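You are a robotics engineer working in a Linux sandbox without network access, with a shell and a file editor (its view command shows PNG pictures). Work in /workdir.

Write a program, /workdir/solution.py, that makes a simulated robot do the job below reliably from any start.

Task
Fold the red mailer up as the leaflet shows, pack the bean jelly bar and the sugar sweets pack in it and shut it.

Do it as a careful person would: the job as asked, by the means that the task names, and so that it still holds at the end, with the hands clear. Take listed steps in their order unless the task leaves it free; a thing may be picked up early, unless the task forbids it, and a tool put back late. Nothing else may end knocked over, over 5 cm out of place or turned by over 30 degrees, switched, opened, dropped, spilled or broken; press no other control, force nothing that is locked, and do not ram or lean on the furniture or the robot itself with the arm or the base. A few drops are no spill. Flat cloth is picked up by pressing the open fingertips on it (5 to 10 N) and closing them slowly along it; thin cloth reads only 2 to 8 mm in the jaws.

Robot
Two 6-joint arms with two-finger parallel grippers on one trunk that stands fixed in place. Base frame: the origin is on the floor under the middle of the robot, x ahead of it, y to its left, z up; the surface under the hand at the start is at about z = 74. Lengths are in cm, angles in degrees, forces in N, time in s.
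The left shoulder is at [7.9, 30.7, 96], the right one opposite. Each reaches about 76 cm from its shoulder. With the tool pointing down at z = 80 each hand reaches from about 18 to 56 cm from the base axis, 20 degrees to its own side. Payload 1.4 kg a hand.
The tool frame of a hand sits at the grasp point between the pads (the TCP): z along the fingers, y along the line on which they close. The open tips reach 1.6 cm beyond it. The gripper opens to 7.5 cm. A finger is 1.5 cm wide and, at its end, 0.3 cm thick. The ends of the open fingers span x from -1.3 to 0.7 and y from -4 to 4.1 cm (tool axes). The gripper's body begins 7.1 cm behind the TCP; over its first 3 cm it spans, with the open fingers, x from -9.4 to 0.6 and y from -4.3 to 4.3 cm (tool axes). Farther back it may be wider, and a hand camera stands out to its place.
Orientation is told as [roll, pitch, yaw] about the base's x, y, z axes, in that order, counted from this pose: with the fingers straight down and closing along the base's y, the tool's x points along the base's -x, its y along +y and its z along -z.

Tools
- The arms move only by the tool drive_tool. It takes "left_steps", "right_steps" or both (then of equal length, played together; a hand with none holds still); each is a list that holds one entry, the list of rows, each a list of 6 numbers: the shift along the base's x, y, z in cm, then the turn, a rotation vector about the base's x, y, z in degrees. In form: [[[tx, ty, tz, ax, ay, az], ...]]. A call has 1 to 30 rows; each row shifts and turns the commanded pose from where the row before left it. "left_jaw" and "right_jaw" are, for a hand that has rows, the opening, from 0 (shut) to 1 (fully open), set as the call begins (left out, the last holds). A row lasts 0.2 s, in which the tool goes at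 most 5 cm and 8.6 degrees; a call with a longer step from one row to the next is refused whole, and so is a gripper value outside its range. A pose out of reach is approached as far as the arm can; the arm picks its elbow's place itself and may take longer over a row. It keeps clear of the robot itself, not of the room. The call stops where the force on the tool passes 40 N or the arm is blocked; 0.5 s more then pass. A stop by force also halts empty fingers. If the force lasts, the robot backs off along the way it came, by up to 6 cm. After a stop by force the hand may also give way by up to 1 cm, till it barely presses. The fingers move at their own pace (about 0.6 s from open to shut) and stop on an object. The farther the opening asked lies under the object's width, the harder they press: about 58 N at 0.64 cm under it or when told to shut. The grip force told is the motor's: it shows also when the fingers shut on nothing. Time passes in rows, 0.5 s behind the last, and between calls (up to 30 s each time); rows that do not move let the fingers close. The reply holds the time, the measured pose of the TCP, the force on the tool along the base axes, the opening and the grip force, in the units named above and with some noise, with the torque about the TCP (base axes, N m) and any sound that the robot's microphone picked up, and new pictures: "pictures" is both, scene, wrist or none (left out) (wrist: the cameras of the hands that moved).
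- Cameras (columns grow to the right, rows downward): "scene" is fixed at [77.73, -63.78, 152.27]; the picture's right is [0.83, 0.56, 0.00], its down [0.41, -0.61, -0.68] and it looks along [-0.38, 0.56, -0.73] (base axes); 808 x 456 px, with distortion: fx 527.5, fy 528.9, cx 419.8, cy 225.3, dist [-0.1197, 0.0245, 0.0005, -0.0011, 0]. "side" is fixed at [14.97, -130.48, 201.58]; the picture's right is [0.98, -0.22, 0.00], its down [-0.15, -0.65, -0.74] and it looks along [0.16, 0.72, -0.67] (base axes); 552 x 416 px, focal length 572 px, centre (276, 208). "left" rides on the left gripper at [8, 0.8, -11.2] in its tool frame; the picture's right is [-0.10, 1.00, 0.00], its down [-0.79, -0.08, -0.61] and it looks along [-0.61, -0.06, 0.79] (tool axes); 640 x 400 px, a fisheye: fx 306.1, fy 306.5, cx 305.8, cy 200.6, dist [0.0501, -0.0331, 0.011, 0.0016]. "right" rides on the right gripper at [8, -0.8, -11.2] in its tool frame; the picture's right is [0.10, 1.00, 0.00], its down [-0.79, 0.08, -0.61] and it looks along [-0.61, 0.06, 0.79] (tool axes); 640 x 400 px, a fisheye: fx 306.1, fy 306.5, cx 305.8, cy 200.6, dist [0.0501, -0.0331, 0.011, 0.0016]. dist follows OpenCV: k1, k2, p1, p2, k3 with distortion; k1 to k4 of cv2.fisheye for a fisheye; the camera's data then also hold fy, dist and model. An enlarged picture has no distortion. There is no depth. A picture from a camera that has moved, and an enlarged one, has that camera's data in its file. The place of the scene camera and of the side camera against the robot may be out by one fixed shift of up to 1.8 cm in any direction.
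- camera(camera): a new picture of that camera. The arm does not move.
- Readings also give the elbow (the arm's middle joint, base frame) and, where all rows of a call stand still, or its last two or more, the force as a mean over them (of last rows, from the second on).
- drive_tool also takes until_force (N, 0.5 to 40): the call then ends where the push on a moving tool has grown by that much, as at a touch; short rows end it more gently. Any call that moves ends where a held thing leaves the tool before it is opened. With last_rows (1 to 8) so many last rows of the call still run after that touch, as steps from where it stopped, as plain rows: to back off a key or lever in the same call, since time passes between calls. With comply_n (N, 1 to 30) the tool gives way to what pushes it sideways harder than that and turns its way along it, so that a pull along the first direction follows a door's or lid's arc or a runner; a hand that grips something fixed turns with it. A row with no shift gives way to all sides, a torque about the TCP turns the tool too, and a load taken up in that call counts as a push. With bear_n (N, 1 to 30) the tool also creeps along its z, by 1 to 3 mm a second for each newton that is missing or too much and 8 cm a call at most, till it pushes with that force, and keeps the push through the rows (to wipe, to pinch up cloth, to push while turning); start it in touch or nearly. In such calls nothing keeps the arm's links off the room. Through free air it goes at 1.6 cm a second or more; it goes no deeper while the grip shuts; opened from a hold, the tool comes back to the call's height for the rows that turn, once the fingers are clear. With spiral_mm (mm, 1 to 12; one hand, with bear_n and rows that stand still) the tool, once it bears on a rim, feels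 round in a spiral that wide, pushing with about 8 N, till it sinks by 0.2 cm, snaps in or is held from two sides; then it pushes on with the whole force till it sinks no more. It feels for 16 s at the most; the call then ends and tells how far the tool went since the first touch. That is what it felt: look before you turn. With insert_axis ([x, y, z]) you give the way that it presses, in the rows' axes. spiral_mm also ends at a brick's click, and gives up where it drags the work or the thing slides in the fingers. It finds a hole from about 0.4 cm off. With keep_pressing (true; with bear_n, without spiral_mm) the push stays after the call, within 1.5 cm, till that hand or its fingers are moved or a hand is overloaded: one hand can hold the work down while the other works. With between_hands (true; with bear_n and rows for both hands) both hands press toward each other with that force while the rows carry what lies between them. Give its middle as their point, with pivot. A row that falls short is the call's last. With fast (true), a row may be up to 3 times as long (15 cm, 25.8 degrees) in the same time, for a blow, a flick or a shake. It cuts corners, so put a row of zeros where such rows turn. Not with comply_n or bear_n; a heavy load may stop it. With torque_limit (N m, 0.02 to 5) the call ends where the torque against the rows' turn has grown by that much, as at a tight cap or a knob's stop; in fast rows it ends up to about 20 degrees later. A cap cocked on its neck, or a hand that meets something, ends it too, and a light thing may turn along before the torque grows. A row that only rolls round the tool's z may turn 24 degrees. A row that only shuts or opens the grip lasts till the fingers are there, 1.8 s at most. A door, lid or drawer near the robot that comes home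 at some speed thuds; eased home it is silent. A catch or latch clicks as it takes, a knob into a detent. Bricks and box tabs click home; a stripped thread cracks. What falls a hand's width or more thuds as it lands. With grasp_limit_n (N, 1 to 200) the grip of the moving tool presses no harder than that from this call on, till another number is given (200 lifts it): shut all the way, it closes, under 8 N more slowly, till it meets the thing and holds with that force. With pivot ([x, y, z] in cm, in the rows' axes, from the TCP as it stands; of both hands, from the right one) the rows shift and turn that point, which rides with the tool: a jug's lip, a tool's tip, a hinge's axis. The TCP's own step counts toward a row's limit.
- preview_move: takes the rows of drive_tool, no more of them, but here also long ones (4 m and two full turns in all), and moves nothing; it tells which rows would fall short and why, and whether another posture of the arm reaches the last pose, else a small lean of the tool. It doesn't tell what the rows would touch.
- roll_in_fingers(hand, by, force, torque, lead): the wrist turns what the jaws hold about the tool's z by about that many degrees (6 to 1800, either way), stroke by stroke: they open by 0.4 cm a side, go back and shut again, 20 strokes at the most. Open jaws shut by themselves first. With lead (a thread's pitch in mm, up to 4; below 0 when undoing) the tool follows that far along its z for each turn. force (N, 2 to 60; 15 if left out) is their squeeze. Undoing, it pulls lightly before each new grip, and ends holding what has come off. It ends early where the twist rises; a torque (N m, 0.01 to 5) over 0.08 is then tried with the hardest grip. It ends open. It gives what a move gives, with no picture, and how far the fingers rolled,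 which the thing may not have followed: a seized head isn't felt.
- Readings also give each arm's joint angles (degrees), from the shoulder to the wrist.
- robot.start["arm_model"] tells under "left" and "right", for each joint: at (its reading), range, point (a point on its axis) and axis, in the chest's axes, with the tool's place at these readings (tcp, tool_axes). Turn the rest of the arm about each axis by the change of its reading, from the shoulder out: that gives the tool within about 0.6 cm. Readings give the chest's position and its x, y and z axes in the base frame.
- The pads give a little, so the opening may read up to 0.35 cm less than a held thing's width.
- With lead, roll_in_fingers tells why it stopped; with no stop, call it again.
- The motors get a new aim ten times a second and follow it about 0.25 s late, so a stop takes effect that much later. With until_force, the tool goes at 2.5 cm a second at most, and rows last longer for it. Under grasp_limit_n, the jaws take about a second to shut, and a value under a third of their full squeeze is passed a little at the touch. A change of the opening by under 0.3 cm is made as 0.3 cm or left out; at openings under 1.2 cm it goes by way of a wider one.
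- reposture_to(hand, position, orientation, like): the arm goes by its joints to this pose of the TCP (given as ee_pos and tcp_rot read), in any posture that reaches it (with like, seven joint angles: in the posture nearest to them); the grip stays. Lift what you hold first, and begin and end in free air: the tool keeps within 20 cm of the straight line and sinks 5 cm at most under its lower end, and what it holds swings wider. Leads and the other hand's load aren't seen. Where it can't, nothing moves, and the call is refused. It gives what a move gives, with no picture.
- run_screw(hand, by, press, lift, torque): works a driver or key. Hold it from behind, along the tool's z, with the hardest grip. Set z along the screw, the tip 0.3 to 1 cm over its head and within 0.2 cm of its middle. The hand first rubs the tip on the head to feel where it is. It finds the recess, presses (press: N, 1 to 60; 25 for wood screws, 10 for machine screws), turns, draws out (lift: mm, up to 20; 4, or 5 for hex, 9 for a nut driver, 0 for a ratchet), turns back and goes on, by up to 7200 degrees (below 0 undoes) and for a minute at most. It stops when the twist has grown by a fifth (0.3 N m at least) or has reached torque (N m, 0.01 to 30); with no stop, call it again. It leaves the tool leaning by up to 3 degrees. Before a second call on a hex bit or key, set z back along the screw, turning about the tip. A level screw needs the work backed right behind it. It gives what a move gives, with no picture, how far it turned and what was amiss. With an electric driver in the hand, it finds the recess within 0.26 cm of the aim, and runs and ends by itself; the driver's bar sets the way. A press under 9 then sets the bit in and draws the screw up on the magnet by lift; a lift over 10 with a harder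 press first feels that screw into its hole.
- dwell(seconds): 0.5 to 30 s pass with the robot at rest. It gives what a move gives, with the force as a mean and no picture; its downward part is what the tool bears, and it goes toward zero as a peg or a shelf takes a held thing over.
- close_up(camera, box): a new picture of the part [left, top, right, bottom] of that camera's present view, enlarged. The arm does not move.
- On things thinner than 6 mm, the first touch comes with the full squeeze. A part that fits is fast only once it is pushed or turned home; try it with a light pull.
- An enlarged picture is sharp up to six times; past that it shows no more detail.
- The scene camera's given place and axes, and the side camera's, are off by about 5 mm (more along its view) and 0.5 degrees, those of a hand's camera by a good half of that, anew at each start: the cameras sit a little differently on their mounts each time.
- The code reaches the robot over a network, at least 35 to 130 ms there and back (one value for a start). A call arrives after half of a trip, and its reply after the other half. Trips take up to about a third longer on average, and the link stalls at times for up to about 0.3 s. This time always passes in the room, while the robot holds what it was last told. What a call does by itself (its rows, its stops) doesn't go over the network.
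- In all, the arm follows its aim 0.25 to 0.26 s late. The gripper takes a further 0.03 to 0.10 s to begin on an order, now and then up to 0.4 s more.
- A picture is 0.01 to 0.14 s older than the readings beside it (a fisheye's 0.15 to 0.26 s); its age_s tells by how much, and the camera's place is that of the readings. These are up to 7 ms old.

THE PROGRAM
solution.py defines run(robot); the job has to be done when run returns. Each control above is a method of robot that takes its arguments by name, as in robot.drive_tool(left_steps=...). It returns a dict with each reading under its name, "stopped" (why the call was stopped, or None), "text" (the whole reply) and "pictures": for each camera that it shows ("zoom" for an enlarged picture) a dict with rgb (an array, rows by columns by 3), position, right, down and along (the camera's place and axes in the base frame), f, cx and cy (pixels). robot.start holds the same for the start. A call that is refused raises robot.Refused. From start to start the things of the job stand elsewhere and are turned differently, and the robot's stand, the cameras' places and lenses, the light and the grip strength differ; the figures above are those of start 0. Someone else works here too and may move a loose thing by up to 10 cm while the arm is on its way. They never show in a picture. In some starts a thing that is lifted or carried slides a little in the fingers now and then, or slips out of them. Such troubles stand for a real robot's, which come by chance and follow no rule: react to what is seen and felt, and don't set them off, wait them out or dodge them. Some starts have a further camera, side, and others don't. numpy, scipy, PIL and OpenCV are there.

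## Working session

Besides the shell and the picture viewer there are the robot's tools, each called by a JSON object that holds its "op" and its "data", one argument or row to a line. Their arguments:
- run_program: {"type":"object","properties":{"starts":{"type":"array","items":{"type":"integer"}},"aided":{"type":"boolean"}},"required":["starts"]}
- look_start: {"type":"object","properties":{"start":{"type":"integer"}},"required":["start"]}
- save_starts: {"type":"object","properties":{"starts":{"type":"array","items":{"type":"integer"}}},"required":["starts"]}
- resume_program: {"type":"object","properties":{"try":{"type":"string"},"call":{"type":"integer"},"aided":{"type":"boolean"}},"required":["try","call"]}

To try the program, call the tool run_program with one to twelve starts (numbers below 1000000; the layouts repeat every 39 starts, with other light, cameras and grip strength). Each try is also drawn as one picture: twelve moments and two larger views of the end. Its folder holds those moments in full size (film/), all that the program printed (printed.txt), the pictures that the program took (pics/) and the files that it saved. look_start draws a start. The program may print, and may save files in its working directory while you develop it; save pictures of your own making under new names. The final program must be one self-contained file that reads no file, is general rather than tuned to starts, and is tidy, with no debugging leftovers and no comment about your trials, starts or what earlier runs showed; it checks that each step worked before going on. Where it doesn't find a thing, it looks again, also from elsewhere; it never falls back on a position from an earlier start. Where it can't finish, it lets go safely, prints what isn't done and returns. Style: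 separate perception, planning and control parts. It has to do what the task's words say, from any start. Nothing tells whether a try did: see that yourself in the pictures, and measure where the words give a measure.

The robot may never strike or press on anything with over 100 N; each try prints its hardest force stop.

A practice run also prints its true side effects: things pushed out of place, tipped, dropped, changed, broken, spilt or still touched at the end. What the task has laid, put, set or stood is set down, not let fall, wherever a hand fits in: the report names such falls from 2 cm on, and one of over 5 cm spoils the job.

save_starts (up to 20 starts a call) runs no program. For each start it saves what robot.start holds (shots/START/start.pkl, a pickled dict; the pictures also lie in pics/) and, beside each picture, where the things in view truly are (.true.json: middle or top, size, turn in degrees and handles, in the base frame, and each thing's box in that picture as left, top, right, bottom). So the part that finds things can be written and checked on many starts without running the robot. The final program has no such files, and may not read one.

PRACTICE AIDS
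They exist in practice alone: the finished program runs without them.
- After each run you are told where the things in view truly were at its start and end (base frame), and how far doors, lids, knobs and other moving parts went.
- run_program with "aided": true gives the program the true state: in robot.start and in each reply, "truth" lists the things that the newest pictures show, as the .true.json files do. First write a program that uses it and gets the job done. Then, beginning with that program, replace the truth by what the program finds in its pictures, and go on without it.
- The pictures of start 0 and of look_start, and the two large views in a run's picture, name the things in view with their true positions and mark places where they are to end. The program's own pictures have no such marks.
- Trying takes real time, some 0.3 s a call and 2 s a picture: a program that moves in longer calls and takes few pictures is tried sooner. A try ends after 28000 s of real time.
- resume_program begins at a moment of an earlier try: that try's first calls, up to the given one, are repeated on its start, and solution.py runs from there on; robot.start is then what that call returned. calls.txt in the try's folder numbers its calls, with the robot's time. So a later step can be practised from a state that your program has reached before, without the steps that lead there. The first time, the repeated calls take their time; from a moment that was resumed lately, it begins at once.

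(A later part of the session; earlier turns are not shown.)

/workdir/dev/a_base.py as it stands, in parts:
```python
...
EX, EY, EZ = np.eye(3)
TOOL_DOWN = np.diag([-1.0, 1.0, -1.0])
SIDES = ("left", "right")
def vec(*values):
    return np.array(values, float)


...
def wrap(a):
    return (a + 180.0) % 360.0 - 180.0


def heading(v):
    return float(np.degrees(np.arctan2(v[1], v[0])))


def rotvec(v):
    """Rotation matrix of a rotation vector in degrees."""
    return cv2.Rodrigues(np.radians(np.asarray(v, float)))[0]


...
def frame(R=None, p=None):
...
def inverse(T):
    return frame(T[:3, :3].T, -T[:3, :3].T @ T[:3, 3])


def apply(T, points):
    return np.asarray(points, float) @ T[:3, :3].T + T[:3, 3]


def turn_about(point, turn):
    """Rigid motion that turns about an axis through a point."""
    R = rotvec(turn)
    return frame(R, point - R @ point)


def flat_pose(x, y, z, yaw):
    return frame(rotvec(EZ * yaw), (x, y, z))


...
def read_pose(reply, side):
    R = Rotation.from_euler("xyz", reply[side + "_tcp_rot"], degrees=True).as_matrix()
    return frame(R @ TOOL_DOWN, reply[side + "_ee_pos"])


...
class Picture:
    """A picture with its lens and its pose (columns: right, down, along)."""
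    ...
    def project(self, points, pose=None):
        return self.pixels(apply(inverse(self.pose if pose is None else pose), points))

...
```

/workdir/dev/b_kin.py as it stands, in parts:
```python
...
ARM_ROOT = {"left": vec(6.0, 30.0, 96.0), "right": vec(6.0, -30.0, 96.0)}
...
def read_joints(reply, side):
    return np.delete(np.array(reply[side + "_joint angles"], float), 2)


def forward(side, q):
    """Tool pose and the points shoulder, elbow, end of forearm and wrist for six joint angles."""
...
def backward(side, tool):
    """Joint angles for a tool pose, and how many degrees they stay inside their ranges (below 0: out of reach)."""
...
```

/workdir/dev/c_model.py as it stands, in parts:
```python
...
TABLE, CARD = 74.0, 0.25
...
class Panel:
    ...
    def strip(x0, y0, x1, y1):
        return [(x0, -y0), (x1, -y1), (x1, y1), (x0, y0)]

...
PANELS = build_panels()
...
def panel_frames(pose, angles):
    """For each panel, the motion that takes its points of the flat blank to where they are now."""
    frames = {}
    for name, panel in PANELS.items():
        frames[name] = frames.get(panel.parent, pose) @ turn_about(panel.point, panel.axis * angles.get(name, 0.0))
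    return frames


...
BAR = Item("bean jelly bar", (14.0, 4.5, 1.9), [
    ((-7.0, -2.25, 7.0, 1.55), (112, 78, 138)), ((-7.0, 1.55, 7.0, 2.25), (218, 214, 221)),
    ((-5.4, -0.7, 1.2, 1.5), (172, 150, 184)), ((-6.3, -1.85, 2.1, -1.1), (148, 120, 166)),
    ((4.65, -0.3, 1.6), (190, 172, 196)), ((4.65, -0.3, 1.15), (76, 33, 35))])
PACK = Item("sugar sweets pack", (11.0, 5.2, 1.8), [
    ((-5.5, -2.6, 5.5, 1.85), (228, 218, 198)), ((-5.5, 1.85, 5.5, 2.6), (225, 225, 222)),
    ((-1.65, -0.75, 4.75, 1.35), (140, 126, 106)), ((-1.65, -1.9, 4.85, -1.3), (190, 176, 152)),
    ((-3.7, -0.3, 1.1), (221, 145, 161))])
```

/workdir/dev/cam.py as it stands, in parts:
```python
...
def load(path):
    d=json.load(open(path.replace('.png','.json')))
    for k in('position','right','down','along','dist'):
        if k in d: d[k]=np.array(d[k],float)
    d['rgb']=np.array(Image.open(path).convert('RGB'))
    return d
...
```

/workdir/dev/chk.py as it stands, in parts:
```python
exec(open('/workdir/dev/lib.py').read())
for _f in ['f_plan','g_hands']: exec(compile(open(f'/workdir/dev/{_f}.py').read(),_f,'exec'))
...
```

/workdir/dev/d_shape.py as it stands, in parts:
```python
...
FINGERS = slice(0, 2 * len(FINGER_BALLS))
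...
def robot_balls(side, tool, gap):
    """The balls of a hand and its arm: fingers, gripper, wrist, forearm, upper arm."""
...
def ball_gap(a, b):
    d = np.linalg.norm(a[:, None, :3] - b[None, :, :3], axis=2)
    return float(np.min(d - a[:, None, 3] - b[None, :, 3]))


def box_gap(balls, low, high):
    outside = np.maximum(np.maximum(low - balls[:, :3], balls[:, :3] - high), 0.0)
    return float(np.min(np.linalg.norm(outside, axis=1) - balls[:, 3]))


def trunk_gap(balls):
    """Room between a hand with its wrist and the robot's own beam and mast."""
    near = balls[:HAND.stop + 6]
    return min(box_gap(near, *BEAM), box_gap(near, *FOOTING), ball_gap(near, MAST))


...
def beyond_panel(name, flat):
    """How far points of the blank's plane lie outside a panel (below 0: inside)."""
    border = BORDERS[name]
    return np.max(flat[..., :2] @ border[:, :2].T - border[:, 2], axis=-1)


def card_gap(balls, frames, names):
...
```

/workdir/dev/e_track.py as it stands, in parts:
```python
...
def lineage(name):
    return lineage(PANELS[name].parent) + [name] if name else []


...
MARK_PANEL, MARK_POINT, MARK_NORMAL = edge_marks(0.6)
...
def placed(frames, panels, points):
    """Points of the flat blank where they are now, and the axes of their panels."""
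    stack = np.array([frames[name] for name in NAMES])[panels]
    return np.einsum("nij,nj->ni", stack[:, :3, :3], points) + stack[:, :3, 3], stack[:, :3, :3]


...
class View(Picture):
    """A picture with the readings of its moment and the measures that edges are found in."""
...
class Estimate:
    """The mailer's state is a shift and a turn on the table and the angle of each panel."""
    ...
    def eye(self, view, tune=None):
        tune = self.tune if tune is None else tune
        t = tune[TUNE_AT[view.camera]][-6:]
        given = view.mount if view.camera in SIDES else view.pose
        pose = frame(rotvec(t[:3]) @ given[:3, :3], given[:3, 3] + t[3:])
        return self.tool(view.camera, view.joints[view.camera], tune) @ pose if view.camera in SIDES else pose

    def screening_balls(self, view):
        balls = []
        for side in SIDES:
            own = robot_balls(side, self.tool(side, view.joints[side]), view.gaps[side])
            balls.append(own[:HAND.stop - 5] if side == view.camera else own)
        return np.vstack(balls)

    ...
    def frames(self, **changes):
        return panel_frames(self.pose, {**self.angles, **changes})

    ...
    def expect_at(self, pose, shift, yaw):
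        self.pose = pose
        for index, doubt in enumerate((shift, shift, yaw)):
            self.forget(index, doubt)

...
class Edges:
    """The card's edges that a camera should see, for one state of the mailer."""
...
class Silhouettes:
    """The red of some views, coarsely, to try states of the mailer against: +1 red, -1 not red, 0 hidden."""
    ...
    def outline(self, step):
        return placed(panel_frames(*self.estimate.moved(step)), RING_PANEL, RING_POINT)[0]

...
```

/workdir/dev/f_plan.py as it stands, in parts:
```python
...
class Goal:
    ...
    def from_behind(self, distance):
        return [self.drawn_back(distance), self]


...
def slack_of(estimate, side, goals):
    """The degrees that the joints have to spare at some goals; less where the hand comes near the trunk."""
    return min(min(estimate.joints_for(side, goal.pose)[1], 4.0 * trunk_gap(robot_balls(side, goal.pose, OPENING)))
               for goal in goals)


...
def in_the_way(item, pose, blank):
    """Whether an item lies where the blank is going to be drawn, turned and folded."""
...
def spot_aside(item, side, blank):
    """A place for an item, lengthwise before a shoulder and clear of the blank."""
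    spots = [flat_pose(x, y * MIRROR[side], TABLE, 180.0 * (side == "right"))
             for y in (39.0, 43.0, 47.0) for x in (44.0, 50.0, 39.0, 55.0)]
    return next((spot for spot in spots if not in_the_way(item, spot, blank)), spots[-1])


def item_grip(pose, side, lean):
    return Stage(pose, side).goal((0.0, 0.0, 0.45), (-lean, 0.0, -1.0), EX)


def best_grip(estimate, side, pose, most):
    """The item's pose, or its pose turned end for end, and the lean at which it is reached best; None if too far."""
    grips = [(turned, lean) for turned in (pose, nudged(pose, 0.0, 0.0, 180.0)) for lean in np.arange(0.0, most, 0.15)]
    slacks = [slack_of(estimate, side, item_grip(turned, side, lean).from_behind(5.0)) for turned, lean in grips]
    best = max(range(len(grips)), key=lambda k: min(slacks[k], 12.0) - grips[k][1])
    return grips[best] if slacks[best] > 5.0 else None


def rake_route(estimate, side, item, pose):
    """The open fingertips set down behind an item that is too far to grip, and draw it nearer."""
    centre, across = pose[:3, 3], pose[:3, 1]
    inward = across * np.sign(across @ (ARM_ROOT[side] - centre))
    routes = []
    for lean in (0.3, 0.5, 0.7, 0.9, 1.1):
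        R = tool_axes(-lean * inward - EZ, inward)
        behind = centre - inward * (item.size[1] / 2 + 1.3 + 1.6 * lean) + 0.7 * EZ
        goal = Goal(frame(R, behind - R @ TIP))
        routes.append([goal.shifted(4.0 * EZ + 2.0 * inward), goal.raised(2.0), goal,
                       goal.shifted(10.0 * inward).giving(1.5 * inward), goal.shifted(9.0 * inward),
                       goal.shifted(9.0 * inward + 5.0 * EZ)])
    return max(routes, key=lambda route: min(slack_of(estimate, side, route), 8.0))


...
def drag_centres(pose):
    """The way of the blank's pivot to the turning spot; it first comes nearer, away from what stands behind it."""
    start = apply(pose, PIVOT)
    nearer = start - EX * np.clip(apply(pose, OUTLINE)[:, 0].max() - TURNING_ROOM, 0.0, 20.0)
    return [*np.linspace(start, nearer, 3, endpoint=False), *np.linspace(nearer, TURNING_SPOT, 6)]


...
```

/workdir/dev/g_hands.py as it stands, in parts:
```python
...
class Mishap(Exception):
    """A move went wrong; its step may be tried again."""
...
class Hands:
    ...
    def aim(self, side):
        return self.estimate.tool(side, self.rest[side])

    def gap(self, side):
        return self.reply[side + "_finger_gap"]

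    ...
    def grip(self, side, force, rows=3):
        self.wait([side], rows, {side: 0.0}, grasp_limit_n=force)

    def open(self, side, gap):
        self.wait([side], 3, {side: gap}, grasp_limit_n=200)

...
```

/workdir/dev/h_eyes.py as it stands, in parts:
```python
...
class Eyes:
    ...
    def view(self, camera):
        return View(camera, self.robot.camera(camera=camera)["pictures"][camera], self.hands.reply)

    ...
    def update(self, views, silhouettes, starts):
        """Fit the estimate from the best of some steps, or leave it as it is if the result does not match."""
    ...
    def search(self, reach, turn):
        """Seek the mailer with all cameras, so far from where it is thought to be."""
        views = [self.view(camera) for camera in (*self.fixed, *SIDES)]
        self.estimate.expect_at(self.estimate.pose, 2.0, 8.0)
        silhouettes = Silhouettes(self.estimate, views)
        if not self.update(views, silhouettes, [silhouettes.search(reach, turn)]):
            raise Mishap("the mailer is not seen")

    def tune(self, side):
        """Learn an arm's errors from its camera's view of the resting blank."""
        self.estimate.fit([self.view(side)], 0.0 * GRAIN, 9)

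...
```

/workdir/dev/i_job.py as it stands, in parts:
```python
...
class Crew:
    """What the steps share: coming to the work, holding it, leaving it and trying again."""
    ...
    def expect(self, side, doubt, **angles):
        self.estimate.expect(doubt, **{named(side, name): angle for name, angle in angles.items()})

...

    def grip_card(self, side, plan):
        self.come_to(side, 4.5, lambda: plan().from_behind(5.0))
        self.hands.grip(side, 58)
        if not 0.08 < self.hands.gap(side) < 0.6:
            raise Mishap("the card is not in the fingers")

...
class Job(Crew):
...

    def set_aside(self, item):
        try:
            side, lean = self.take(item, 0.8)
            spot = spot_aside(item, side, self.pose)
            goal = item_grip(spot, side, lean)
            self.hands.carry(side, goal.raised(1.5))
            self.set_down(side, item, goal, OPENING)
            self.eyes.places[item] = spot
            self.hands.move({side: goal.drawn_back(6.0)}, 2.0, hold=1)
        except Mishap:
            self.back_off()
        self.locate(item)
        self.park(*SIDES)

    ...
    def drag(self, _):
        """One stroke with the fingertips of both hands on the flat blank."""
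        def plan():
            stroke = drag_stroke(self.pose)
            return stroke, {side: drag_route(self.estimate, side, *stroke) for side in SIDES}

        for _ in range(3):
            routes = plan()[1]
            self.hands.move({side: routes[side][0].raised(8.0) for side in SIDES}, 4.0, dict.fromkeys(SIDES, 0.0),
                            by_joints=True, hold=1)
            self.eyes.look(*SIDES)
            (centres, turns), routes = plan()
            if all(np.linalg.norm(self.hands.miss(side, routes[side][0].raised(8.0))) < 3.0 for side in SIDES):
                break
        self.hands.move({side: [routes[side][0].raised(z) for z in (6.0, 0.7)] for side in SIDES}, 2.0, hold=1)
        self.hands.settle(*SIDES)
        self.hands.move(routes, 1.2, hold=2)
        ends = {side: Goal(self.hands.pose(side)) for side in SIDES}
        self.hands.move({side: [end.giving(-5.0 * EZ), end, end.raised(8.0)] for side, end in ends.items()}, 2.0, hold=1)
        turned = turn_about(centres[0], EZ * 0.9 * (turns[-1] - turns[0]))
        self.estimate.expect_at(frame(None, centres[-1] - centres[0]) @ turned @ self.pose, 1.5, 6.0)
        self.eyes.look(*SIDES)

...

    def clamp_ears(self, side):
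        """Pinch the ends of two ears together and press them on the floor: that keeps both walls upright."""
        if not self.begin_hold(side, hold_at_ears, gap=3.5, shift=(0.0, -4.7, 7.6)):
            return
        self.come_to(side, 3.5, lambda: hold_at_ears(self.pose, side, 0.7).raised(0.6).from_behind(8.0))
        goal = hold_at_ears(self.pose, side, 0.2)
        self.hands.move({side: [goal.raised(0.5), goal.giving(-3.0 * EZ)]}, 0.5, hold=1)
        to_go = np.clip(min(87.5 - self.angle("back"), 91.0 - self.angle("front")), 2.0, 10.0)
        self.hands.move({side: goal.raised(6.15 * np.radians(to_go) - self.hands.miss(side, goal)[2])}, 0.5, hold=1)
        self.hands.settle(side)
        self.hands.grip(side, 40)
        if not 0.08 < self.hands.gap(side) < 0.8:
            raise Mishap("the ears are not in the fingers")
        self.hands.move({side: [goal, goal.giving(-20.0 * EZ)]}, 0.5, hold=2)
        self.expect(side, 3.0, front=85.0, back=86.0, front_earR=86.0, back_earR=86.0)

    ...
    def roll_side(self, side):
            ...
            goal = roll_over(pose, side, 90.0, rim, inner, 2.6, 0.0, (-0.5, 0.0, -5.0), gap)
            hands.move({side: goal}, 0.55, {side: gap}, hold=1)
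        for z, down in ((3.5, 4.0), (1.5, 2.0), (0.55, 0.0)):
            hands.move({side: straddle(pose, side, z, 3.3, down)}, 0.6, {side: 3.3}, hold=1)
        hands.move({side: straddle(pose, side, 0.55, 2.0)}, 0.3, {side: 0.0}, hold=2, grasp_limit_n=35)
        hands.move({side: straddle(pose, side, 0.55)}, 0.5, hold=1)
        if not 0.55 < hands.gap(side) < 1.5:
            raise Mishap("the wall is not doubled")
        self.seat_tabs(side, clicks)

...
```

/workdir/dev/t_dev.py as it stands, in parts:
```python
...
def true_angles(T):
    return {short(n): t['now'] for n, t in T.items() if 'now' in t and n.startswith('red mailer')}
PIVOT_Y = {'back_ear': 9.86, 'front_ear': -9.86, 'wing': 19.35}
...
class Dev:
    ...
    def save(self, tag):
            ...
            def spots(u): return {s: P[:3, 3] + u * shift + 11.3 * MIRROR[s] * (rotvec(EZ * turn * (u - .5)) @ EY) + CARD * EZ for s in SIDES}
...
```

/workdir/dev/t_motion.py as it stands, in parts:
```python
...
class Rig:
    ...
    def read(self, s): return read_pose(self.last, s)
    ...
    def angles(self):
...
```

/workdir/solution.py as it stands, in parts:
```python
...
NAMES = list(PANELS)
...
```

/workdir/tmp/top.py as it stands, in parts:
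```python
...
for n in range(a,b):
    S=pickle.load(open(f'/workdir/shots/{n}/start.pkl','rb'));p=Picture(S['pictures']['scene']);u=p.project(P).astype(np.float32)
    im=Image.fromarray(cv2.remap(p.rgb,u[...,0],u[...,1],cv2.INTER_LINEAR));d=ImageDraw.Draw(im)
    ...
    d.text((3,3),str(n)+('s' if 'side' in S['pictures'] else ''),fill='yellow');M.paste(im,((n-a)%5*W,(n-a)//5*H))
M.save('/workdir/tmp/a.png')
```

```bash
cd /workdir/dev; mkdir -p ../old/x; mv e[0-9]*.py x[0-9]*.py t_flat.py t_motion.py x_steps.py t_dev.py cam.py chk.py ../old/x/ 2>/dev/null
cat > z_hook.py <<'E'


# dev-only hooks
import pickle, os, sys, time, traceback
LOG = open('log.txt', 'a')
OPT = dict(override=True, resume=None, until=None, keep=True)
def log(*a):
    def f(x):
        if isinstance(x, np.ndarray): return np.round(x, 1).tolist()
        if isinstance(x, (float, np.floating)): return round(float(x), 2)
        if isinstance(x, dict): return ' '.join(f'{k}={f(v)}' for k, v in x.items())
        if isinstance(x, (list, tuple)): return [f(v) for v in x]
        return x
    print(*[f(x) for x in a], file=LOG, flush=True)
TRUE_NAMES = {'inner wall': 'inner', 'front ear': 'front_ear', 'back ear': 'back_ear', 'wall top': 'rim', 'outer wall': 'outer', 'front wall': 'front', 'back wall': 'back', 'lid': 'lid', 'lid wing': 'wing', 'tuck flap': 'tuck'}
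def short(n):
    w = n.split()[2:]; tag = {'left': 'L', 'right': 'R'}.get(w[0], '')
    return TRUE_NAMES[' '.join(w[1:] if tag else w)] + tag
def caller(depth=2, n=3):
    f = sys._getframe(depth); w = []
    while f:
        if f.f_code.co_name not in ('<lambda>', 'persist', 'call', 'send', 'move', 'wrapped', 'hooked_look', '<dictcomp>', '<listcomp>') and isinstance(f.f_locals.get('self'), Crew): w.append(f'{f.f_code.co_name}:{f.f_lineno}')
        f = f.f_back
    return '<'.join(w[:n])
class Spy:
    def __init__(self, robot):
        self.r = robot; self.start = robot.start; self.Refused = robot.Refused; self.n = 0; self.T = {}; self.fresh = {}; self.last = robot.start; self.note(robot.start); self.calls = open('where.txt', 'a')
    def note(self, r):
        for t in r.get('truth', []) or []:
            if r.get('pictures') or t['name'] not in self.T: self.T[t['name']] = t; self.fresh[t['name']] = self.n
    def __getattr__(self, name):
        def call(**kw):
            r = getattr(self.r, name)(**kw); self.n += 1; self.note(r)
            if 'left_ee_pos' in r: self.last = r
            L = self.last; m = [s for s in SIDES if s + '_steps' in kw]
            print(self.n, round(L['t'], 1), name, kw.get('camera', ''), caller(), *[f"{s[0]}{len(kw[s + '_steps'][0])} p{np.round(L[s + '_ee_pos'], 1).tolist()} F{np.round(L[s + '_ft_force']).astype(int).tolist()} g{L[s + '_finger_gap']}" for s in m], file=self.calls, flush=True)
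            for line in r.get('text', '').split('\n'):
                if line.strip() and not line.startswith(('t:', 'left_', 'right_', 'chest', 'truth', 'stops so far')) and name not in ('camera', 'close_up', 'preview_move') and 'joints allow' not in line: log(f'  [{self.n}] !', line[:200], caller(n=2))
            return r
        return call
    def since(self, n): return {k: t for k, t in self.T.items() if self.fresh[k] > n}
PIVOT_Y = {'back_ear': 9.86, 'front_ear': -9.86, 'wing': 19.35}
def true_state(T, est):
    """true pose (or None), angles seen, and the floor's roll, in the estimate's terms"""
    raw = {short(n): t['now'] for n, t in T.items() if 'now' in t and n.startswith('red mailer')}
    A = {**est.angles, 'back': est.angles['back'] + est.angles['floor'], **raw, 'floor': 0.0}
    F = panel_frames(np.eye(4), A); P, Q = [], []
    for n, t in T.items():
        if 'now' in t and n.startswith('red mailer'):
            p = PANELS[short(n)]
            if all(k in raw or k == 'floor' for k in lineage(p.name)[:-1]) and (p.parent in (None, 'floor') or len(raw) < 8):
                c = p.point + EY * PIVOT_Y.get(p.name[:-1], 0)
                for d in (-5, 5): P.append(apply(F[p.name], c + d * p.axis)); Q.append(vec(*t['pivot']) + d * vec(*t['axis']))
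    if len(P) < 4: return None, {k: v for k, v in raw.items() if k != 'back'}, 0.0
    P, Q = np.array(P), np.array(Q); R = Rotation.align_vectors(Q - Q.mean(0), P - P.mean(0))[0].as_matrix()
    M = frame(R, Q.mean(0) - R @ P.mean(0)); yaw = heading(R[:, 0]); L = rotvec(-EZ * yaw) @ R
    raw['floor'] = float(np.degrees(np.arctan2(-L[2, 1], L[1, 1])))
    if 'back' in raw: raw['back'] -= raw['floor']
    crease = apply(M, PANELS['back'].point); o = crease - rotvec(EZ * yaw) @ PANELS['back'].point
    return flat_pose(o[0], o[1], TABLE, yaw), raw, (float(np.degrees(np.arcsin(R[2, 0]))), o[2] - TABLE)
def where(P): return np.array([P[0, 3], P[1, 3], wrap(heading(P[:3, 0]) + 90)])
_View = View.__init__
def _view_init(self, camera, data, reply):
    _View(self, camera, data, reply); self.raw = (camera, data, reply)
View.__init__ = _view_init
def packed_view(v):
    c, d, r = v.raw
    return c, {**d, 'rgb': cv2.imencode('.png', np.ascontiguousarray(d['rgb']), [cv2.IMWRITE_PNG_COMPRESSION, 1])[1]}, {a: b for a, b in r.items() if a not in ('pictures', 'text', 'truth')}
def snapshot(est): return dict(tune=est.tune.copy(), pose=est.pose.copy(), angles=dict(est.angles), cov=est.cov.copy())
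STAT = {}
_fit, _misfit = Estimate.fit, Silhouettes.misfit
def _hfit(self, *a, **k):
    STAT['match'] = r = _fit(self, *a, **k); return r
def _hmis(self):
    STAT['mis'] = r = _misfit(self); return r
Estimate.fit, Silhouettes.misfit = _hfit, _hmis
def hook_eyes(name):
    inner = getattr(Eyes, name)
    def hooked_look(self, *a, **k):
        R, est = self.robot, self.estimate
        if getattr(self, 'inside', 0):
            log('    (lost)', STAT); return inner(self, *a, **k)
        n0, prior, t0 = R.n, snapshot(est), time.process_time(); self.got = []; self.inside = 1; STAT.clear()
        try: return inner(self, *a, **k)
        finally:
            self.inside = 0; cpu = time.process_time() - t0; T = R.since(n0)
            P, A, roll = true_state(T, est); told = self.__dict__.setdefault('told', {})
            if OPT['keep']: pickle.dump(dict(kind=name, args=a, kw=k, prior=prior, post=snapshot(est), locked=set(self.locked), views=[packed_view(v) for v in self.got], truth=T, at=caller(1)), open(f'L{R.n:04d}.pkl', 'wb'))
            off = where(est.pose) - where(P) if P is not None else np.zeros(3); off[2] = wrap(off[2])
            shown = {}
            for key, v in est.angles.items():
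                if key in A and abs(v - A[key]) > 3.0: shown[key] = f'{v:.0f}(T{A[key]:.0f})'; told[key] = v
                elif abs(v - told.get(key, 0)) > 3.0: shown[key] = f'{v:.0f}' + '?' * (key not in A and bool(T)); told[key] = v
            bad = np.linalg.norm(off[:2]) > 2.0 or abs(off[2]) > 5 or any(abs(est.angles[key] - v) > 14 for key, v in A.items())
            if name != 'tune' or bad or a[0] == 'right' and getattr(self, 'tn', 0) % 6 == 0:
                log(f"[{R.n}] {R.last['t']:.0f}s {caller(1, 2)}", where(est.pose), 'off', off if P is not None else '-', shown, f"m{STAT.get('match', 0):.2f}/{STAT.get('mis', 0):.2f} {cpu:.0f}s", *(['roll', roll] if P is not None and (abs(roll[0]) > 2 or abs(roll[1]) > .5) else []), 'BAD' * int(bad))
            if name == 'tune' and a[0] == 'right': self.tn = getattr(self, 'tn', 0) + 1
            if bad and OPT['override'] and name != 'tune':
                est.tune, est.cov = prior['tune'], prior['cov']; est.expect(2.0, **A)
                if P is not None: est.expect_at(P, .6, 1.5)
    setattr(Eyes, name, hooked_look)
for _n in ('look', 'search', 'tune'): hook_eyes(_n)
for _n in ('view', 'enlarged'):
    def _wrap(inner):
        def wrapped(self, *a, **k):
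            v = inner(self, *a, **k); self.__dict__.setdefault('got', []).append(v); del self.got[:-8]; return v
        return wrapped
    setattr(Eyes, _n, _wrap(getattr(Eyes, _n)))
_find_item = find_item
def find_item(item, estimate, view, centre, reach, level=TABLE):
    likeness, pose = _find_item(item, estimate, view, centre, reach, level); t = SPY.T.get(item.name)
    if OPT['keep']: pickle.dump(dict(item=item.name, prior=snapshot(estimate), views=[packed_view(view)], centre=centre, reach=reach, level=level, truth=t), open(f'I{SPY.n:04d}.pkl', 'wb'))
    log(f'  [{SPY.n}] {item.name[:4]} {view.camera} {likeness:.2f}', np.array([*pose[:2, 3], heading(pose[:3, 0])]), *(['true', t['centre'], t['yaw'], t['tilt'], 'old' * (SPY.fresh[item.name] < SPY.n)] if t else []))
    return likeness, pose
_mishap = Mishap.__init__
def _hmishap(self, *a):
    _mishap(self, *a); log(f'  [{SPY.n}] MISHAP', *a, caller(1))
Mishap.__init__ = _hmishap
def save_job(job, tag):
    H, E = job.hands, job.eyes
    pickle.dump(dict(est=snapshot(job.estimate), hands={k: v for k, v in H.__dict__.items() if k not in ('robot', 'estimate', 'reply')}, n=SPY.n, T=SPY.T, fresh=SPY.fresh, last={a: b for a, b in H.reply.items() if a not in ('pictures', 'truth')},
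                     fixed={c: {**p.__dict__, 'rgb': None} for c, p in E.fixed.items()}, places={i.name: p for i, p in E.places.items()}, locked=E.locked, eyes={k: v for k, v in E.__dict__.items() if k not in ('robot', 'estimate', 'hands', 'fixed', 'places', 'got')},
                     job={k: v for k, v in job.__dict__.items() if k not in ('estimate', 'hands', 'eyes', 'holding')}, holding=job.holding and (job.holding[0], job.holding[1].__name__), tag=tag), open(f'S{SPY.n:04d}.pkl', 'wb'))
def load_job(job, path):
    S = pickle.load(open(path, 'rb')); job.estimate.__dict__.update(S['est']); job.hands.__dict__.update(S['hands']); job.hands.reply = SPY.last = S['last']
    SPY.n, SPY.T, SPY.fresh = S['n'], S['T'], S['fresh']; job.__dict__.update(S['job']); job.eyes.__dict__.update(S['eyes'])
    job.holding = S['holding'] and (S['holding'][0], globals()[S['holding'][1]])
    job.eyes.fixed = {}
    for c, d in S['fixed'].items(): p = Picture.__new__(Picture); p.__dict__.update(d); job.eyes.fixed[c] = p
    job.eyes.places = {i: S['places'][i.name] for i in (BAR, PACK) if i.name in S['places']}
_persist = Crew.persist
class Enough(BaseException): pass
def _hpersist(self, what, act, done, *a, **k):
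    if OPT['resume']:
        if not what.startswith(OPT['resume'][1]): return
        load_job(self, OPT['resume'][0]); OPT['resume'] = None; RESUMED.append(1)
    if OPT['until'] and what.startswith(OPT['until']): save_job(self, what); log(f'== [{SPY.n}] until', what); raise Enough
    def logged(count):
        save_job(self, what); log(f'== [{SPY.n}] {what} #{count}'); act(count)
    return _persist(self, what, logged, done, *a, **k)
Crew.persist = _hpersist
RESUMED = []
for _n in ('survey', 'locate', 'free_hands', 'park', 'line_up'):
    def _skip(inner):
        def wrapped(self, *a, **k):
            if not OPT['resume']: return inner(self, *a, **k)
        return wrapped
    setattr(Job, _n, _skip(getattr(Job, _n)))
_run = run
def run(robot):
    global SPY
    SPY = Spy(robot); t0 = time.time()
    if OPT['resume']: SPY.start = {**robot.start, 'pictures': robot.start.get('pictures') or {}}
    try: _run(SPY)
    except Enough: pass
    except Exception: log(traceback.format_exc()); print('CRASH')
    log('END', SPY.n, 'calls', SPY.last['t'], 's; real', round(time.time() - t0), 'cpu', round(time.process_time()))
E
cat > mk.sh <<'E'
#!/bin/bash
# mk.sh [final | "python lines"]
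cd /workdir/dev; F="a_base.py b_kin.py c_model.py d_shape.py e_track.py f_plan.py g_hands.py h_eyes.py i_job.py"
if [ "$1" = final ]; then cat $F > ../solution.py; else cat $F z_hook.py > ../solution.py; echo "$1" >> ../solution.py; fi
python3 -m py_compile ../solution.py
E
cat > ../tmp/dry.py <<'E'
# dry run against a fake robot that follows its commands, with eyes that believe what is expected
import sys,os,pickle,glob,json,time
os.chdir('/workdir/tmp')
F="a_base.py b_kin.py c_model.py d_shape.py e_track.py f_plan.py g_hands.py h_eyes.py i_job.py".split()
for f in F: exec(compile(open('/workdir/dev/'+f).read(),f,'exec'))
LIMIT=1.2
class Fake:
    class Refused(Exception): pass
    def __init__(s,n):
        s.start=pickle.load(open(f'/workdir/shots/{n}/start.pkl','rb'));T={};s.n=0
        for f in glob.glob(f'/workdir/shots/{n}/pics/*.true.json'):
            for t in json.load(open(f))['things']: T[t['name']]=t
        s.T=T;s.P={x:read_pose(s.start,x) for x in SIDES};s.g={x:7.5 for x in SIDES};s.rows=0;s.out={};s.log=[]
        s.items={i:flat_pose(*T[i.name]['centre'][:2],TABLE,T[i.name]['yaw']) for i in (BAR,PACK)};s.held={}
    def reply(s,**k):
        r=dict(stopped=None,text='',t=0,**k);s.n+=1
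        for x in SIDES:
            T=forward(x,JOB.hands.rest[x])[0]
            r[x+'_ee_pos']=T[:3,3];r[x+'_tcp_rot']=Rotation.from_matrix(T[:3,:3]@TOOL_DOWN.T).as_euler('xyz',degrees=True)
            r[x+'_joint angles']=np.insert(JOB.hands.rest[x],2,0);r[x+'_finger_gap']=s.g[x]
        return r
    def drive_tool(s,**k):
        H=JOB.hands;est=H.estimate;bad={}
        f=sys._getframe(1);w=[];loc={}
        while f and f.f_code.co_name!='<module>':
            if f.f_code.co_filename=='i_job.py' and f.f_code.co_name not in('<lambda>','persist','run'): w.append((f.f_code.co_name,f.f_lineno));loc[f.f_code.co_name]=f.f_locals
            f=f.f_back
        names=[a for a,_ in w]
        n=max(len(k.get(x+'_steps',[[]])[0]) for x in SIDES);s.rows+=n
        for x in SIDES:
            if x+'_jaw' in k:
                s.g[x]=7.5*k[x+'_jaw']
                if s.g[x]==0 and 'grasp_limit_n' in k:
                    if names[0]=='take': it=loc['take']['item'];s.g[x]=it.size[1];s.held[x]=(it,inverse(s.P[x])@s.items[it])
                    else: s.g[x]={'grip_card':.25,'clamp_ears':.4}.get(names[0],.9)
                elif x in s.held: it,rel=s.held.pop(x);M=s.P[x]@rel;s.items[it]=flat_pose(M[0,3],M[1,3],TABLE,heading(M[:3,0]))
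        F=est.frames();free=not any(np.any(H.lead[x]) for x in SIDES if x+'_steps' in k)
        for i in range(n):
            B={}
            for x in SIDES:
                if x+'_steps' in k:
                    row=k[x+'_steps'][0][i]
                    assert np.linalg.norm(row[:3])<5 and np.linalg.norm(row[3:])<8.6,(row,w)
                    s.P[x]=frame(rotvec(row[3:])@s.P[x][:3,:3],s.P[x][:3,3]+row[:3])
                B[x]=robot_balls(x,s.P[x] if x+'_steps' in k else H.aim(x),s.g[x])
                if x+'_steps' in k:
                    m={'slack':backward(x,s.P[x])[1]/4,'trunk':trunk_gap(B[x])}
                    if free:
                        m['card']=card_gap(B[x][FINGERS.stop:],F,PANELS)+.5;b=B[x][FINGERS.stop:];m['table']=np.min(b[:,2]-b[:,3])-TABLE+.5
                    if names[0]=='travel': m['fcard']=card_gap(B[x],F,PANELS)+.7
                    for it,M in s.items.items():
                        if not {'take','set_aside','lay_in'}&set(names): o=it.outline(M);m['item']=min(m.get('item',9),box_gap(B[x],o.min(0),o.max(0)+2*EZ)+.5)
                    for a,v in m.items(): bad[x[0]+a]=min(v,bad.get(x[0]+a,9))
            bad['hands']=min(bad.get('hands',9),ball_gap(B['left'],B['right'])/2)
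        if names[0]=='take' and 'rake_route' in open('/workdir/dev/i_job.py').read().split('\n')[w[0][1]-1]:
            L=loc['take'];M=s.items[L['item']];a=M[:3,1];s.items[L['item']]=frame(None,a*np.sign(a@(ARM_ROOT[L['side']]-M[:3,3]))*(8.7 if n>=5 else 0))@M;s.log.append('rake')
        for a,v in bad.items():
            if v<LIMIT: key=('<'.join(f'{a}:{b}' for a,b in w[:3]),a);s.out[key]=min(round(float(v),1),s.out.get(key,9))
        r=s.reply()
        if names[0]=='seat_tabs' and 'grasp_limit_n' in k: r['text']='click'
        return r
    def dwell(s,**k): return s.reply()
def _look(self,*sides,**rival): FK.pics+=len(sides)+len(self.fixed);FK.looks+=1
def _search(self,*a,**k): m=FK.T['red mailer'];self.estimate.pose=flat_pose(*m['centre'][:2],TABLE,m['yaw'])
def _find(self,item,*a,**k): FK.pics+=1;self.places[item]=FK.items[item];return FK.items[item]
Eyes.look,Eyes.search,Eyes.find,Eyes.tune=_look,_search,_find,lambda *a:None
_J=Job.__init__
def _init(self,robot):
    global JOB;JOB=self;_J(self,robot)
Job.__init__=_init
class Enough(BaseException): pass
_p=Crew.persist
def _persist(self,what,act,done,*a,**k):
    if UNTIL and what.startswith(UNTIL): raise Enough
    def logged(c):
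        if c or what.startswith(('set','turn')): FK.log.append(f'{what[:12]}#{c}')
        act(c)
    return _p(self,what,logged,done,*a,**k)
Crew.persist=_persist
_m=Mishap.__init__
def _hm(self,*a): _m(self,*a);FK.log.append('MISHAP '+a[0])
Mishap.__init__=_hm
UNTIL=sys.argv[2] if len(sys.argv)>2 else None
for n in eval(sys.argv[1]):
    FK=Fake(n);FK.pics=FK.looks=0;t=time.time()
    try: run(FK)
    except Enough: pass
    print(n,'calls',FK.n,'rows',FK.rows,'looks',FK.looks,'pics',FK.pics,f'{time.time()-t:.0f}s',*FK.log)
    for (w,a),v in FK.out.items(): print('    ',w,a,v)
E
cd ..; timeout 500 python3 tmp/dry.py '[0]'
```

```text
The mailer is folded, packed and shut.
0 calls 400 rows 2986 looks 52 pics 177 14s set the bean#0 set the suga#0 turn the bla#0 turn the bla#1
     set_aside:210<clear_table:223 rslack -0.4
     set_down:202<set_aside:211<clear_table:223 rslack -0.4
     set_down:203<set_aside:211<clear_table:223 rslack -0.4
     set_aside:213<clear_table:223 rslack -0.4
     travel:42<park:47<set_aside:217 rslack -0.1
     travel:42<raise_floor:281<fold_walls:328 rfcard 0.7
     leave:62<release:73<raise_floor:285 lcard -0.8
     leave:62<release:73<raise_floor:285 ltable -0.6
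     leave:67<release:73<raise_floor:285 lcard 0.7
     raise_floor:288<fold_walls:328 rcard -0.3
     leave:62<release:73<free_hands:77 rcard -1.4
     leave:62<release:73<free_hands:77 lcard -1.1
     roll_side:449<fold_sides:481 rcard -1.0
     roll_side:450<fold_sides:481 rcard -1.0
     roll_side:451<fold_sides:481 rcard -0.5
     seat_tabs:460<roll_side:454<fold_sides:481 rcard -0.3
     seat_tabs:461<roll_side:454<fold_sides:481 rcard 0.6
     seat_tabs:463<roll_side:454<fold_sides:481 rtrunk 0.2
     seat_tabs:464<roll_side:454<fold_sides:481 rtrunk 0.7
     seat_tabs:464<roll_side:454<fold_sides:481 rcard -1.0
     seat_tabs:465<roll_side:454<fold_sides:481 rcard 0.7
     roll_side:449<fold_sides:481 lcard -1.0
     roll_side:450<fold_sides:481 lcard -1.0
     roll_side:451<fold_sides:481 lcard -0.5
     seat_tabs:460<roll_side:454<fold_sides:481 lcard -0.3
     seat_tabs:461<roll_side:454<fold_sides:481 lcard 0.6
     seat_tabs:463<roll_side:454<fold_sides:481 ltrunk 0.2
     seat_tabs:464<roll_side:454<fold_sides:481 ltrunk 0.7
     seat_tabs:464<roll_side:454<fold_sides:481 lcard -1.0
     seat_tabs:465<roll_side:454<fold_sides:481 lcard 0.7
     lay_in:505<pack:515 rcard 0.8
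     lay_in:506<pack:515 rcard 0.5
     lay_in:508<pack:515 rcard 0.6
     bend_tuck:535<bend_lid_flaps:551 rcard 0.3
     come_to:56<back_up:580<crease_tuck:595 litem 0.1
     back_up:582<crease_tuck:595<shut:635 litem -0.4
     tuck_in:628<shut:636 rcard -1.3
     leave:62<release:73<free_hands:77 ltable 0.9
     leave:62<release:73<free_hands:77 litem -0.4
     leave:67<release:73<free_hands:77 litem -0.1
```

```bash
cd /workdir; cat > dev/lib.py <<'E'
import glob,json,pickle,sys,time,os
from PIL import Image
for _f in 'a_base b_kin c_model d_shape e_track f_plan g_hands h_eyes'.split(): exec(compile(open(f'/workdir/dev/{_f}.py').read(),_f,'exec'))
np.set_printoptions(suppress=True,linewidth=200,precision=2)
def truth_of(s):
    T={}
    for f in glob.glob(f'/workdir/shots/{s}/pics/*.true.json'):
        for t in json.load(open(f))['things']: T[t['name']]=t
    return T
def rundir(n): return sorted(glob.glob(f'/workdir/runs/{int(n):03d}_*'))[0]
def load(n,name):
    S=pickle.load(open(f'{rundir(n)}/{name}.pkl','rb'))
    if 'views' in S: S['views']=[View(c,{**d,'rgb':cv2.imdecode(d['rgb'],1)},r) for c,d,r in S['views']]
    return S
def est_of(snap):
    e=Estimate();e.__dict__.update({k:(dict(v) if k=='angles' else v.copy()) for k,v in snap.items()});return e
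def draw(view,est,scale=1.0,wire=True):
    im=cv2.resize(view.rgb,None,fx=scale,fy=scale,interpolation=cv2.INTER_CUBIC);eye=est.eye(view);F=est.frames()
    px=lambda u:tuple(int(v) for v in np.clip(np.round(((u+.5)*scale-.5)*16),-1e6,1e6))
    if wire:
        pts=placed(F,MARK_PANEL,MARK_POINT)[0];ok=(pts-eye[:3,3])@eye[:3,2]>1
        for u in view.project(pts[ok],eye): cv2.circle(im,px(u),8,(255,255,0),-1,cv2.LINE_AA,4)
    e=Edges(view,eye,F,est.screening_balls(view));o=e.search(np.full(len(e.points),3.0))
    for u,d in zip(e.pixels,o): cv2.circle(im,px(u),20,(0,255,0) if abs(d)<1.5 else (0,120,255),-1,cv2.LINE_AA,4)
    return im
def sheet(ims,cols,w=None,name='/workdir/tmp/a.png'):
    w=w or ims[0].shape[1]; ims=[cv2.resize(i,(w,int(i.shape[0]*w/i.shape[1])),interpolation=cv2.INTER_AREA) for i in ims];h=max(i.shape[0] for i in ims)
    M=np.zeros((h*((len(ims)+cols-1)//cols),w*cols,3),np.uint8)
    for k,i in enumerate(ims): M[(k//cols)*h:(k//cols)*h+i.shape[0],(k%cols)*w:(k%cols+1)*w]=i
    Image.fromarray(M).save(name)
E
cat > tmp/q1.py <<'E'
exec(open('/workdir/dev/lib.py').read())
e=Estimate()
for lean in (0,.15,.3,.45,.75):
    print(lean)
    for y in (39,43,47):
        print('  ',[round(slack_of(e,'right',item_grip(flat_pose(x,-y,TABLE,180),'right',lean).from_behind(6))) for x in (30,34,39,44,50,55,60)])
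E
python3 tmp/q1.py
```

```text
0
   [17, 31, 40, 33, 15, -10, -33]
   [17, 31, 39, 32, 11, -13, -37]
   [19, 32, 37, 29, 5, -18, -42]
0.15
   [8, 22, 41, 48, 37, 14, -11]
   [8, 22, 41, 46, 33, 9, -15]
   [10, 23, 42, 44, 26, 4, -20]
0.3
   [-1, 14, 34, 53, 55, 32, 8]
   [-1, 14, 34, 53, 51, 27, 3]
   [2, 15, 35, 54, 44, 21, -10]
0.45
   [-7, 9, 25, 43, 65, 49, 24]
   [-7, 9, 25, 43, 65, 44, 20]
   [-1, 10, 26, 43, 60, 37, 14]
0.75
   [-10, -6, 8, 28, 48, 62, 51]
   [-10, -6, 8, 28, 52, 65, 46]
   [-2, -1, 10, 29, 52, 63, 40]
```

```bash
cd /workdir; cat > tmp/q1.py <<'E'
exec(open('/workdir/dev/lib.py').read())
e=Estimate()
T=truth_of(0);m=T['red mailer'];B=flat_pose(*m['centre'][:2],TABLE,m['yaw'])
t=T[PACK.name];P=flat_pose(*t['centre'][:2],TABLE,t['yaw'])
print(best_grip(e,'right',P,.8), spot_aside(PACK,'right',B), drag_centres(B))
for y in (39,43,47):
  for x in (44,50,39,55):
    pts=PACK.outline(flat_pose(x,-y,TABLE,180));C=drag_centres(B)
    print(x,y,min((np.min(beyond_panel(name, apply(inverse(B), pts - c + C[0]))),name) for c in C for name in NAMES))
E
python3 tmp/q1.py
```

```text
(array([[  0.07,   1.  ,   0.  ,  55.3 ],
       [ -1.  ,   0.07,   0.  , -33.  ],
       [  0.  ,   0.  ,   1.  ,  74.  ],
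       [  0.  ,   0.  ,   0.  ,   1.  ]]), np.float64(0.0)) [[ -1.  -0.   0.  55.]
 [  0.  -1.   0. -39.]
 [  0.   0.   1.  74.]
 [  0.   0.   0.   1.]] [array([ 39.31, -11.41,  74.25]), array([ 38.43, -11.41,  74.25]), array([ 37.55, -11.41,  74.25]), array([ 36.66, -11.41,  74.25]), array([36.63, -9.13, 74.25]), array([36.6 , -6.85, 74.25]), array([36.56, -4.56, 74.25]), array([36.53, -2.28, 74.25]), array([36.5 ,  0.  , 74.25])]
44 39 (np.float64(0.46889732509425386), 'innerR')
50 39 (np.float64(1.5107863910958415), 'innerR')
39 39 (np.float64(-0.399343563240393), 'innerR')
55 39 (np.float64(5.4444522523874745), 'innerR')
44 43 (np.float64(4.40812833714309), 'innerR')
50 43 (np.float64(5.45001740314467), 'innerR')
39 43 (np.float64(3.539887448808436), 'innerR')
55 43 (np.float64(6.318258291479324), 'innerR')
44 47 (np.float64(8.347359349191919), 'innerR')
50 47 (np.float64(9.3892484151935), 'innerR')
39 47 (np.float64(7.479118460857265), 'innerR')
55 47 (np.float64(10.257489303528153), 'innerR')
```

```bash
cd /workdir; python3 - <<'E'
import re
p='dev/f_plan.py';s=open(p).read()
s=s.replace("""             for y in (39.0, 43.0, 47.0) for x in (44.0, 50.0, 39.0, 55.0)]""","""             for y in (39.0, 43.0, 47.0) for x in (44.0, 49.0, 39.0)]""")
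s=s.replace("""not in_the_way(item, spot, blank)), spots[-1])""","""not in_the_way(item, spot, blank)), spots[-2])""")
open(p,'w').write(s)
E
(timeout 550 python3 tmp/dry.py 'range(0,20)' 'bend the front' > tmp/d1.txt &  timeout 550 python3 tmp/dry.py 'range(20,39)' 'bend the front' > tmp/d2.txt; wait); cat tmp/d1.txt tmp/d2.txt | grep -v 'raise_floor:28[158]' | sed 's/<clear_table:223//; s/<fold_walls:328//; s/set the //g; s/turn the bla/T/g; s/looks.*[0-9]s//'
```

```text
0 calls 76 rows 787  bean#0 suga#0 T#0 T#1
1 calls 71 rows 757  suga#0 T#0 T#1 T#2
2 calls 71 rows 751  suga#0 T#0 T#1 T#2
3 calls 80 rows 799  bean#0 suga#0 T#0 T#1 T#2
4 calls 67 rows 716  suga#0 T#0 T#1
5 calls 82 rows 877  bean#0 rake suga#0 T#0 T#1 T#2
Stopped (Tnk). Not done: fold the front and back walls up, fold the ears in, fold the side walls, pack the sweets, bend the wings and the tuck flap, shut the lid.
6 calls 78 rows 657  bean#0 suga#0 T#0 T#1 T#2 T#3 T#4 T#5 T#6 T#7 T#8
7 calls 81 rows 846  bean#0 suga#0 T#0 T#1 T#2
Stopped (Tnk). Not done: fold the front and back walls up, fold the ears in, fold the side walls, pack the sweets, bend the wings and the tuck flap, shut the lid.
8 calls 70 rows 582  bean#0 T#0 T#1 T#2 T#3 T#4 T#5 T#6 T#7 T#8
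9 calls 76 rows 760  bean#0 suga#0 T#0 T#1
Stopped (Tnk). Not done: fold the front and back walls up, fold the ears in, fold the side walls, pack the sweets, bend the wings and the tuck flap, shut the lid.
10 calls 60 rows 523  T#0 T#1 T#2 T#3 T#4 T#5 T#6 T#7 T#8
Stopped (Tnk). Not done: fold the front and back walls up, fold the ears in, fold the side walls, pack the sweets, bend the wings and the tuck flap, shut the lid.
11 calls 69 rows 582  bean#0 T#0 T#1 T#2 T#3 T#4 T#5 T#6 T#7 T#8
12 calls 76 rows 786  bean#0 suga#0 T#0 T#1
Stopped (Tnk). Not done: fold the front and back walls up, fold the ears in, fold the side walls, pack the sweets, bend the wings and the tuck flap, shut the lid.
13 calls 69 rows 582  suga#0 T#0 T#1 T#2 T#3 T#4 T#5 T#6 T#7 T#8
14 calls 72 rows 716  bean#0 suga#0 T#0
     travel:42<park:47<tune_arms:138 rslack 0.8
15 calls 63 rows 690  suga#0 T#0
16 calls 76 rows 755  bean#0 suga#0 T#0 T#1
17 calls 70 rows 767  bean#0 T#0 T#1 T#2
18 calls 67 rows 716  suga#0 T#0 T#1
19 calls 67 rows 714  bean#0 T#0 T#1
20 calls 82 rows 881  bean#0 suga#0 rake T#0 T#1 T#2
21 calls 62 rows 697  T#0 T#1 T#2
22 calls 76 rows 772  bean#0 suga#0 T#0 T#1
23 calls 71 rows 749  bean#0 T#0 T#1 T#2
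24 calls 75 rows 791  bean#0 T#0 T#1 T#2 T#3
Stopped (Tnk). Not done: fold the front and back walls up, fold the ears in, fold the side walls, pack the sweets, bend the wings and the tuck flap, shut the lid.
25 calls 70 rows 612  suga#0 T#0 T#1 T#2 T#3 T#4 T#5 T#6 T#7 T#8
Stopped (Tnk). Not done: fold the front and back walls up, fold the ears in, fold the side walls, pack the sweets, bend the wings and the tuck flap, shut the lid.
26 calls 84 rows 738  bean#0 rake rake suga#0 rake T#0 T#1 T#2 T#3 T#4 T#5 T#6 T#7 T#8
     take:181<set_aside:207 ltable 1.1
27 calls 72 rows 737  bean#0 suga#0 T#0
28 calls 76 rows 760  bean#0 suga#0 T#0 T#1
     travel:42<park:47<tune_arms:138 lslack 0.9
29 calls 68 rows 733  bean#0 T#0 T#1
30 calls 71 rows 768  suga#0 T#0 T#1 T#2
Stopped (Tnk). Not done: fold the front and back walls up, fold the ears in, fold the side walls, pack the sweets, bend the wings and the tuck flap, shut the lid.
31 calls 60 rows 502  T#0 T#1 T#2 T#3 T#4 T#5 T#6 T#7 T#8
32 calls 72 rows 740  bean#0 suga#0 T#0
33 calls 80 rows 822  bean#0 suga#0 T#0 T#1 T#2
34 calls 78 rows 813  bean#0 rake suga#0 T#0 T#1
     travel:42<take:173<set_aside:207 lslack -0.4
     take:181<set_aside:207 lslack -0.4
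     take:181<set_aside:207 ltable 1.1
     take:190<set_aside:207 lslack 1.1
35 calls 71 rows 745  bean#0 T#0 T#1 T#2
36 calls 71 rows 746  bean#0 T#0 T#1 T#2
37 calls 67 rows 715  bean#0 T#0 T#1
Stopped (Tnk). Not done: fold the front and back walls up, fold the ears in, fold the side walls, pack the sweets, bend the wings and the tuck flap, shut the lid.
38 calls 80 rows 664  bean#0 rake suga#0 T#0 T#1 T#2 T#3 T#4 T#5 T#6 T#7 T#8
```

```bash
cd /workdir; python3 - <<'E'
p='dev/i_job.py';s=open(p).read()
s=s.replace("""        turned = turn_about(centres[0], EZ * 0.9 * (turns[-1] - turns[0]))
""","""        turn = turns[-1] - turns[0]
        turned = turn_about(centres[0], EZ * (turn - np.clip(0.6 * turn, -6.0, 6.0)))
""")
open(p,'w').write(s)
E
timeout 550 python3 tmp/dry.py '[6,8,10,11,13,25,26,31,38]' 'bend the front' | grep -v 'raise_floor:28[269]' | sed 's/<clear_table:223//; s/<fold_walls:328//; s/set the //g; s/turn the bla/T/g; s/looks.*[0-9]s//'; dev/mk.sh "OPT['until']='bend the front'"
```

```text
6 calls 84 rows 869  bean#0 suga#0 T#0 T#1 T#2 T#3
8 calls 72 rows 764  bean#0 T#0 T#1 T#2
10 calls 66 rows 735  T#0 T#1 T#2 T#3
11 calls 71 rows 763  bean#0 T#0 T#1 T#2
13 calls 79 rows 823  suga#0 T#0 T#1 T#2 T#3 T#4
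25 calls 80 rows 854  suga#0 T#0 T#1 T#2 T#3 T#4
26 calls 90 rows 951  bean#0 rake rake suga#0 rake T#0 T#1 T#2 T#3
     take:181<set_aside:207 ltable 1.1
31 calls 62 rows 685  T#0 T#1 T#2
38 calls 82 rows 846  bean#0 rake suga#0 T#0 T#1 T#2
```

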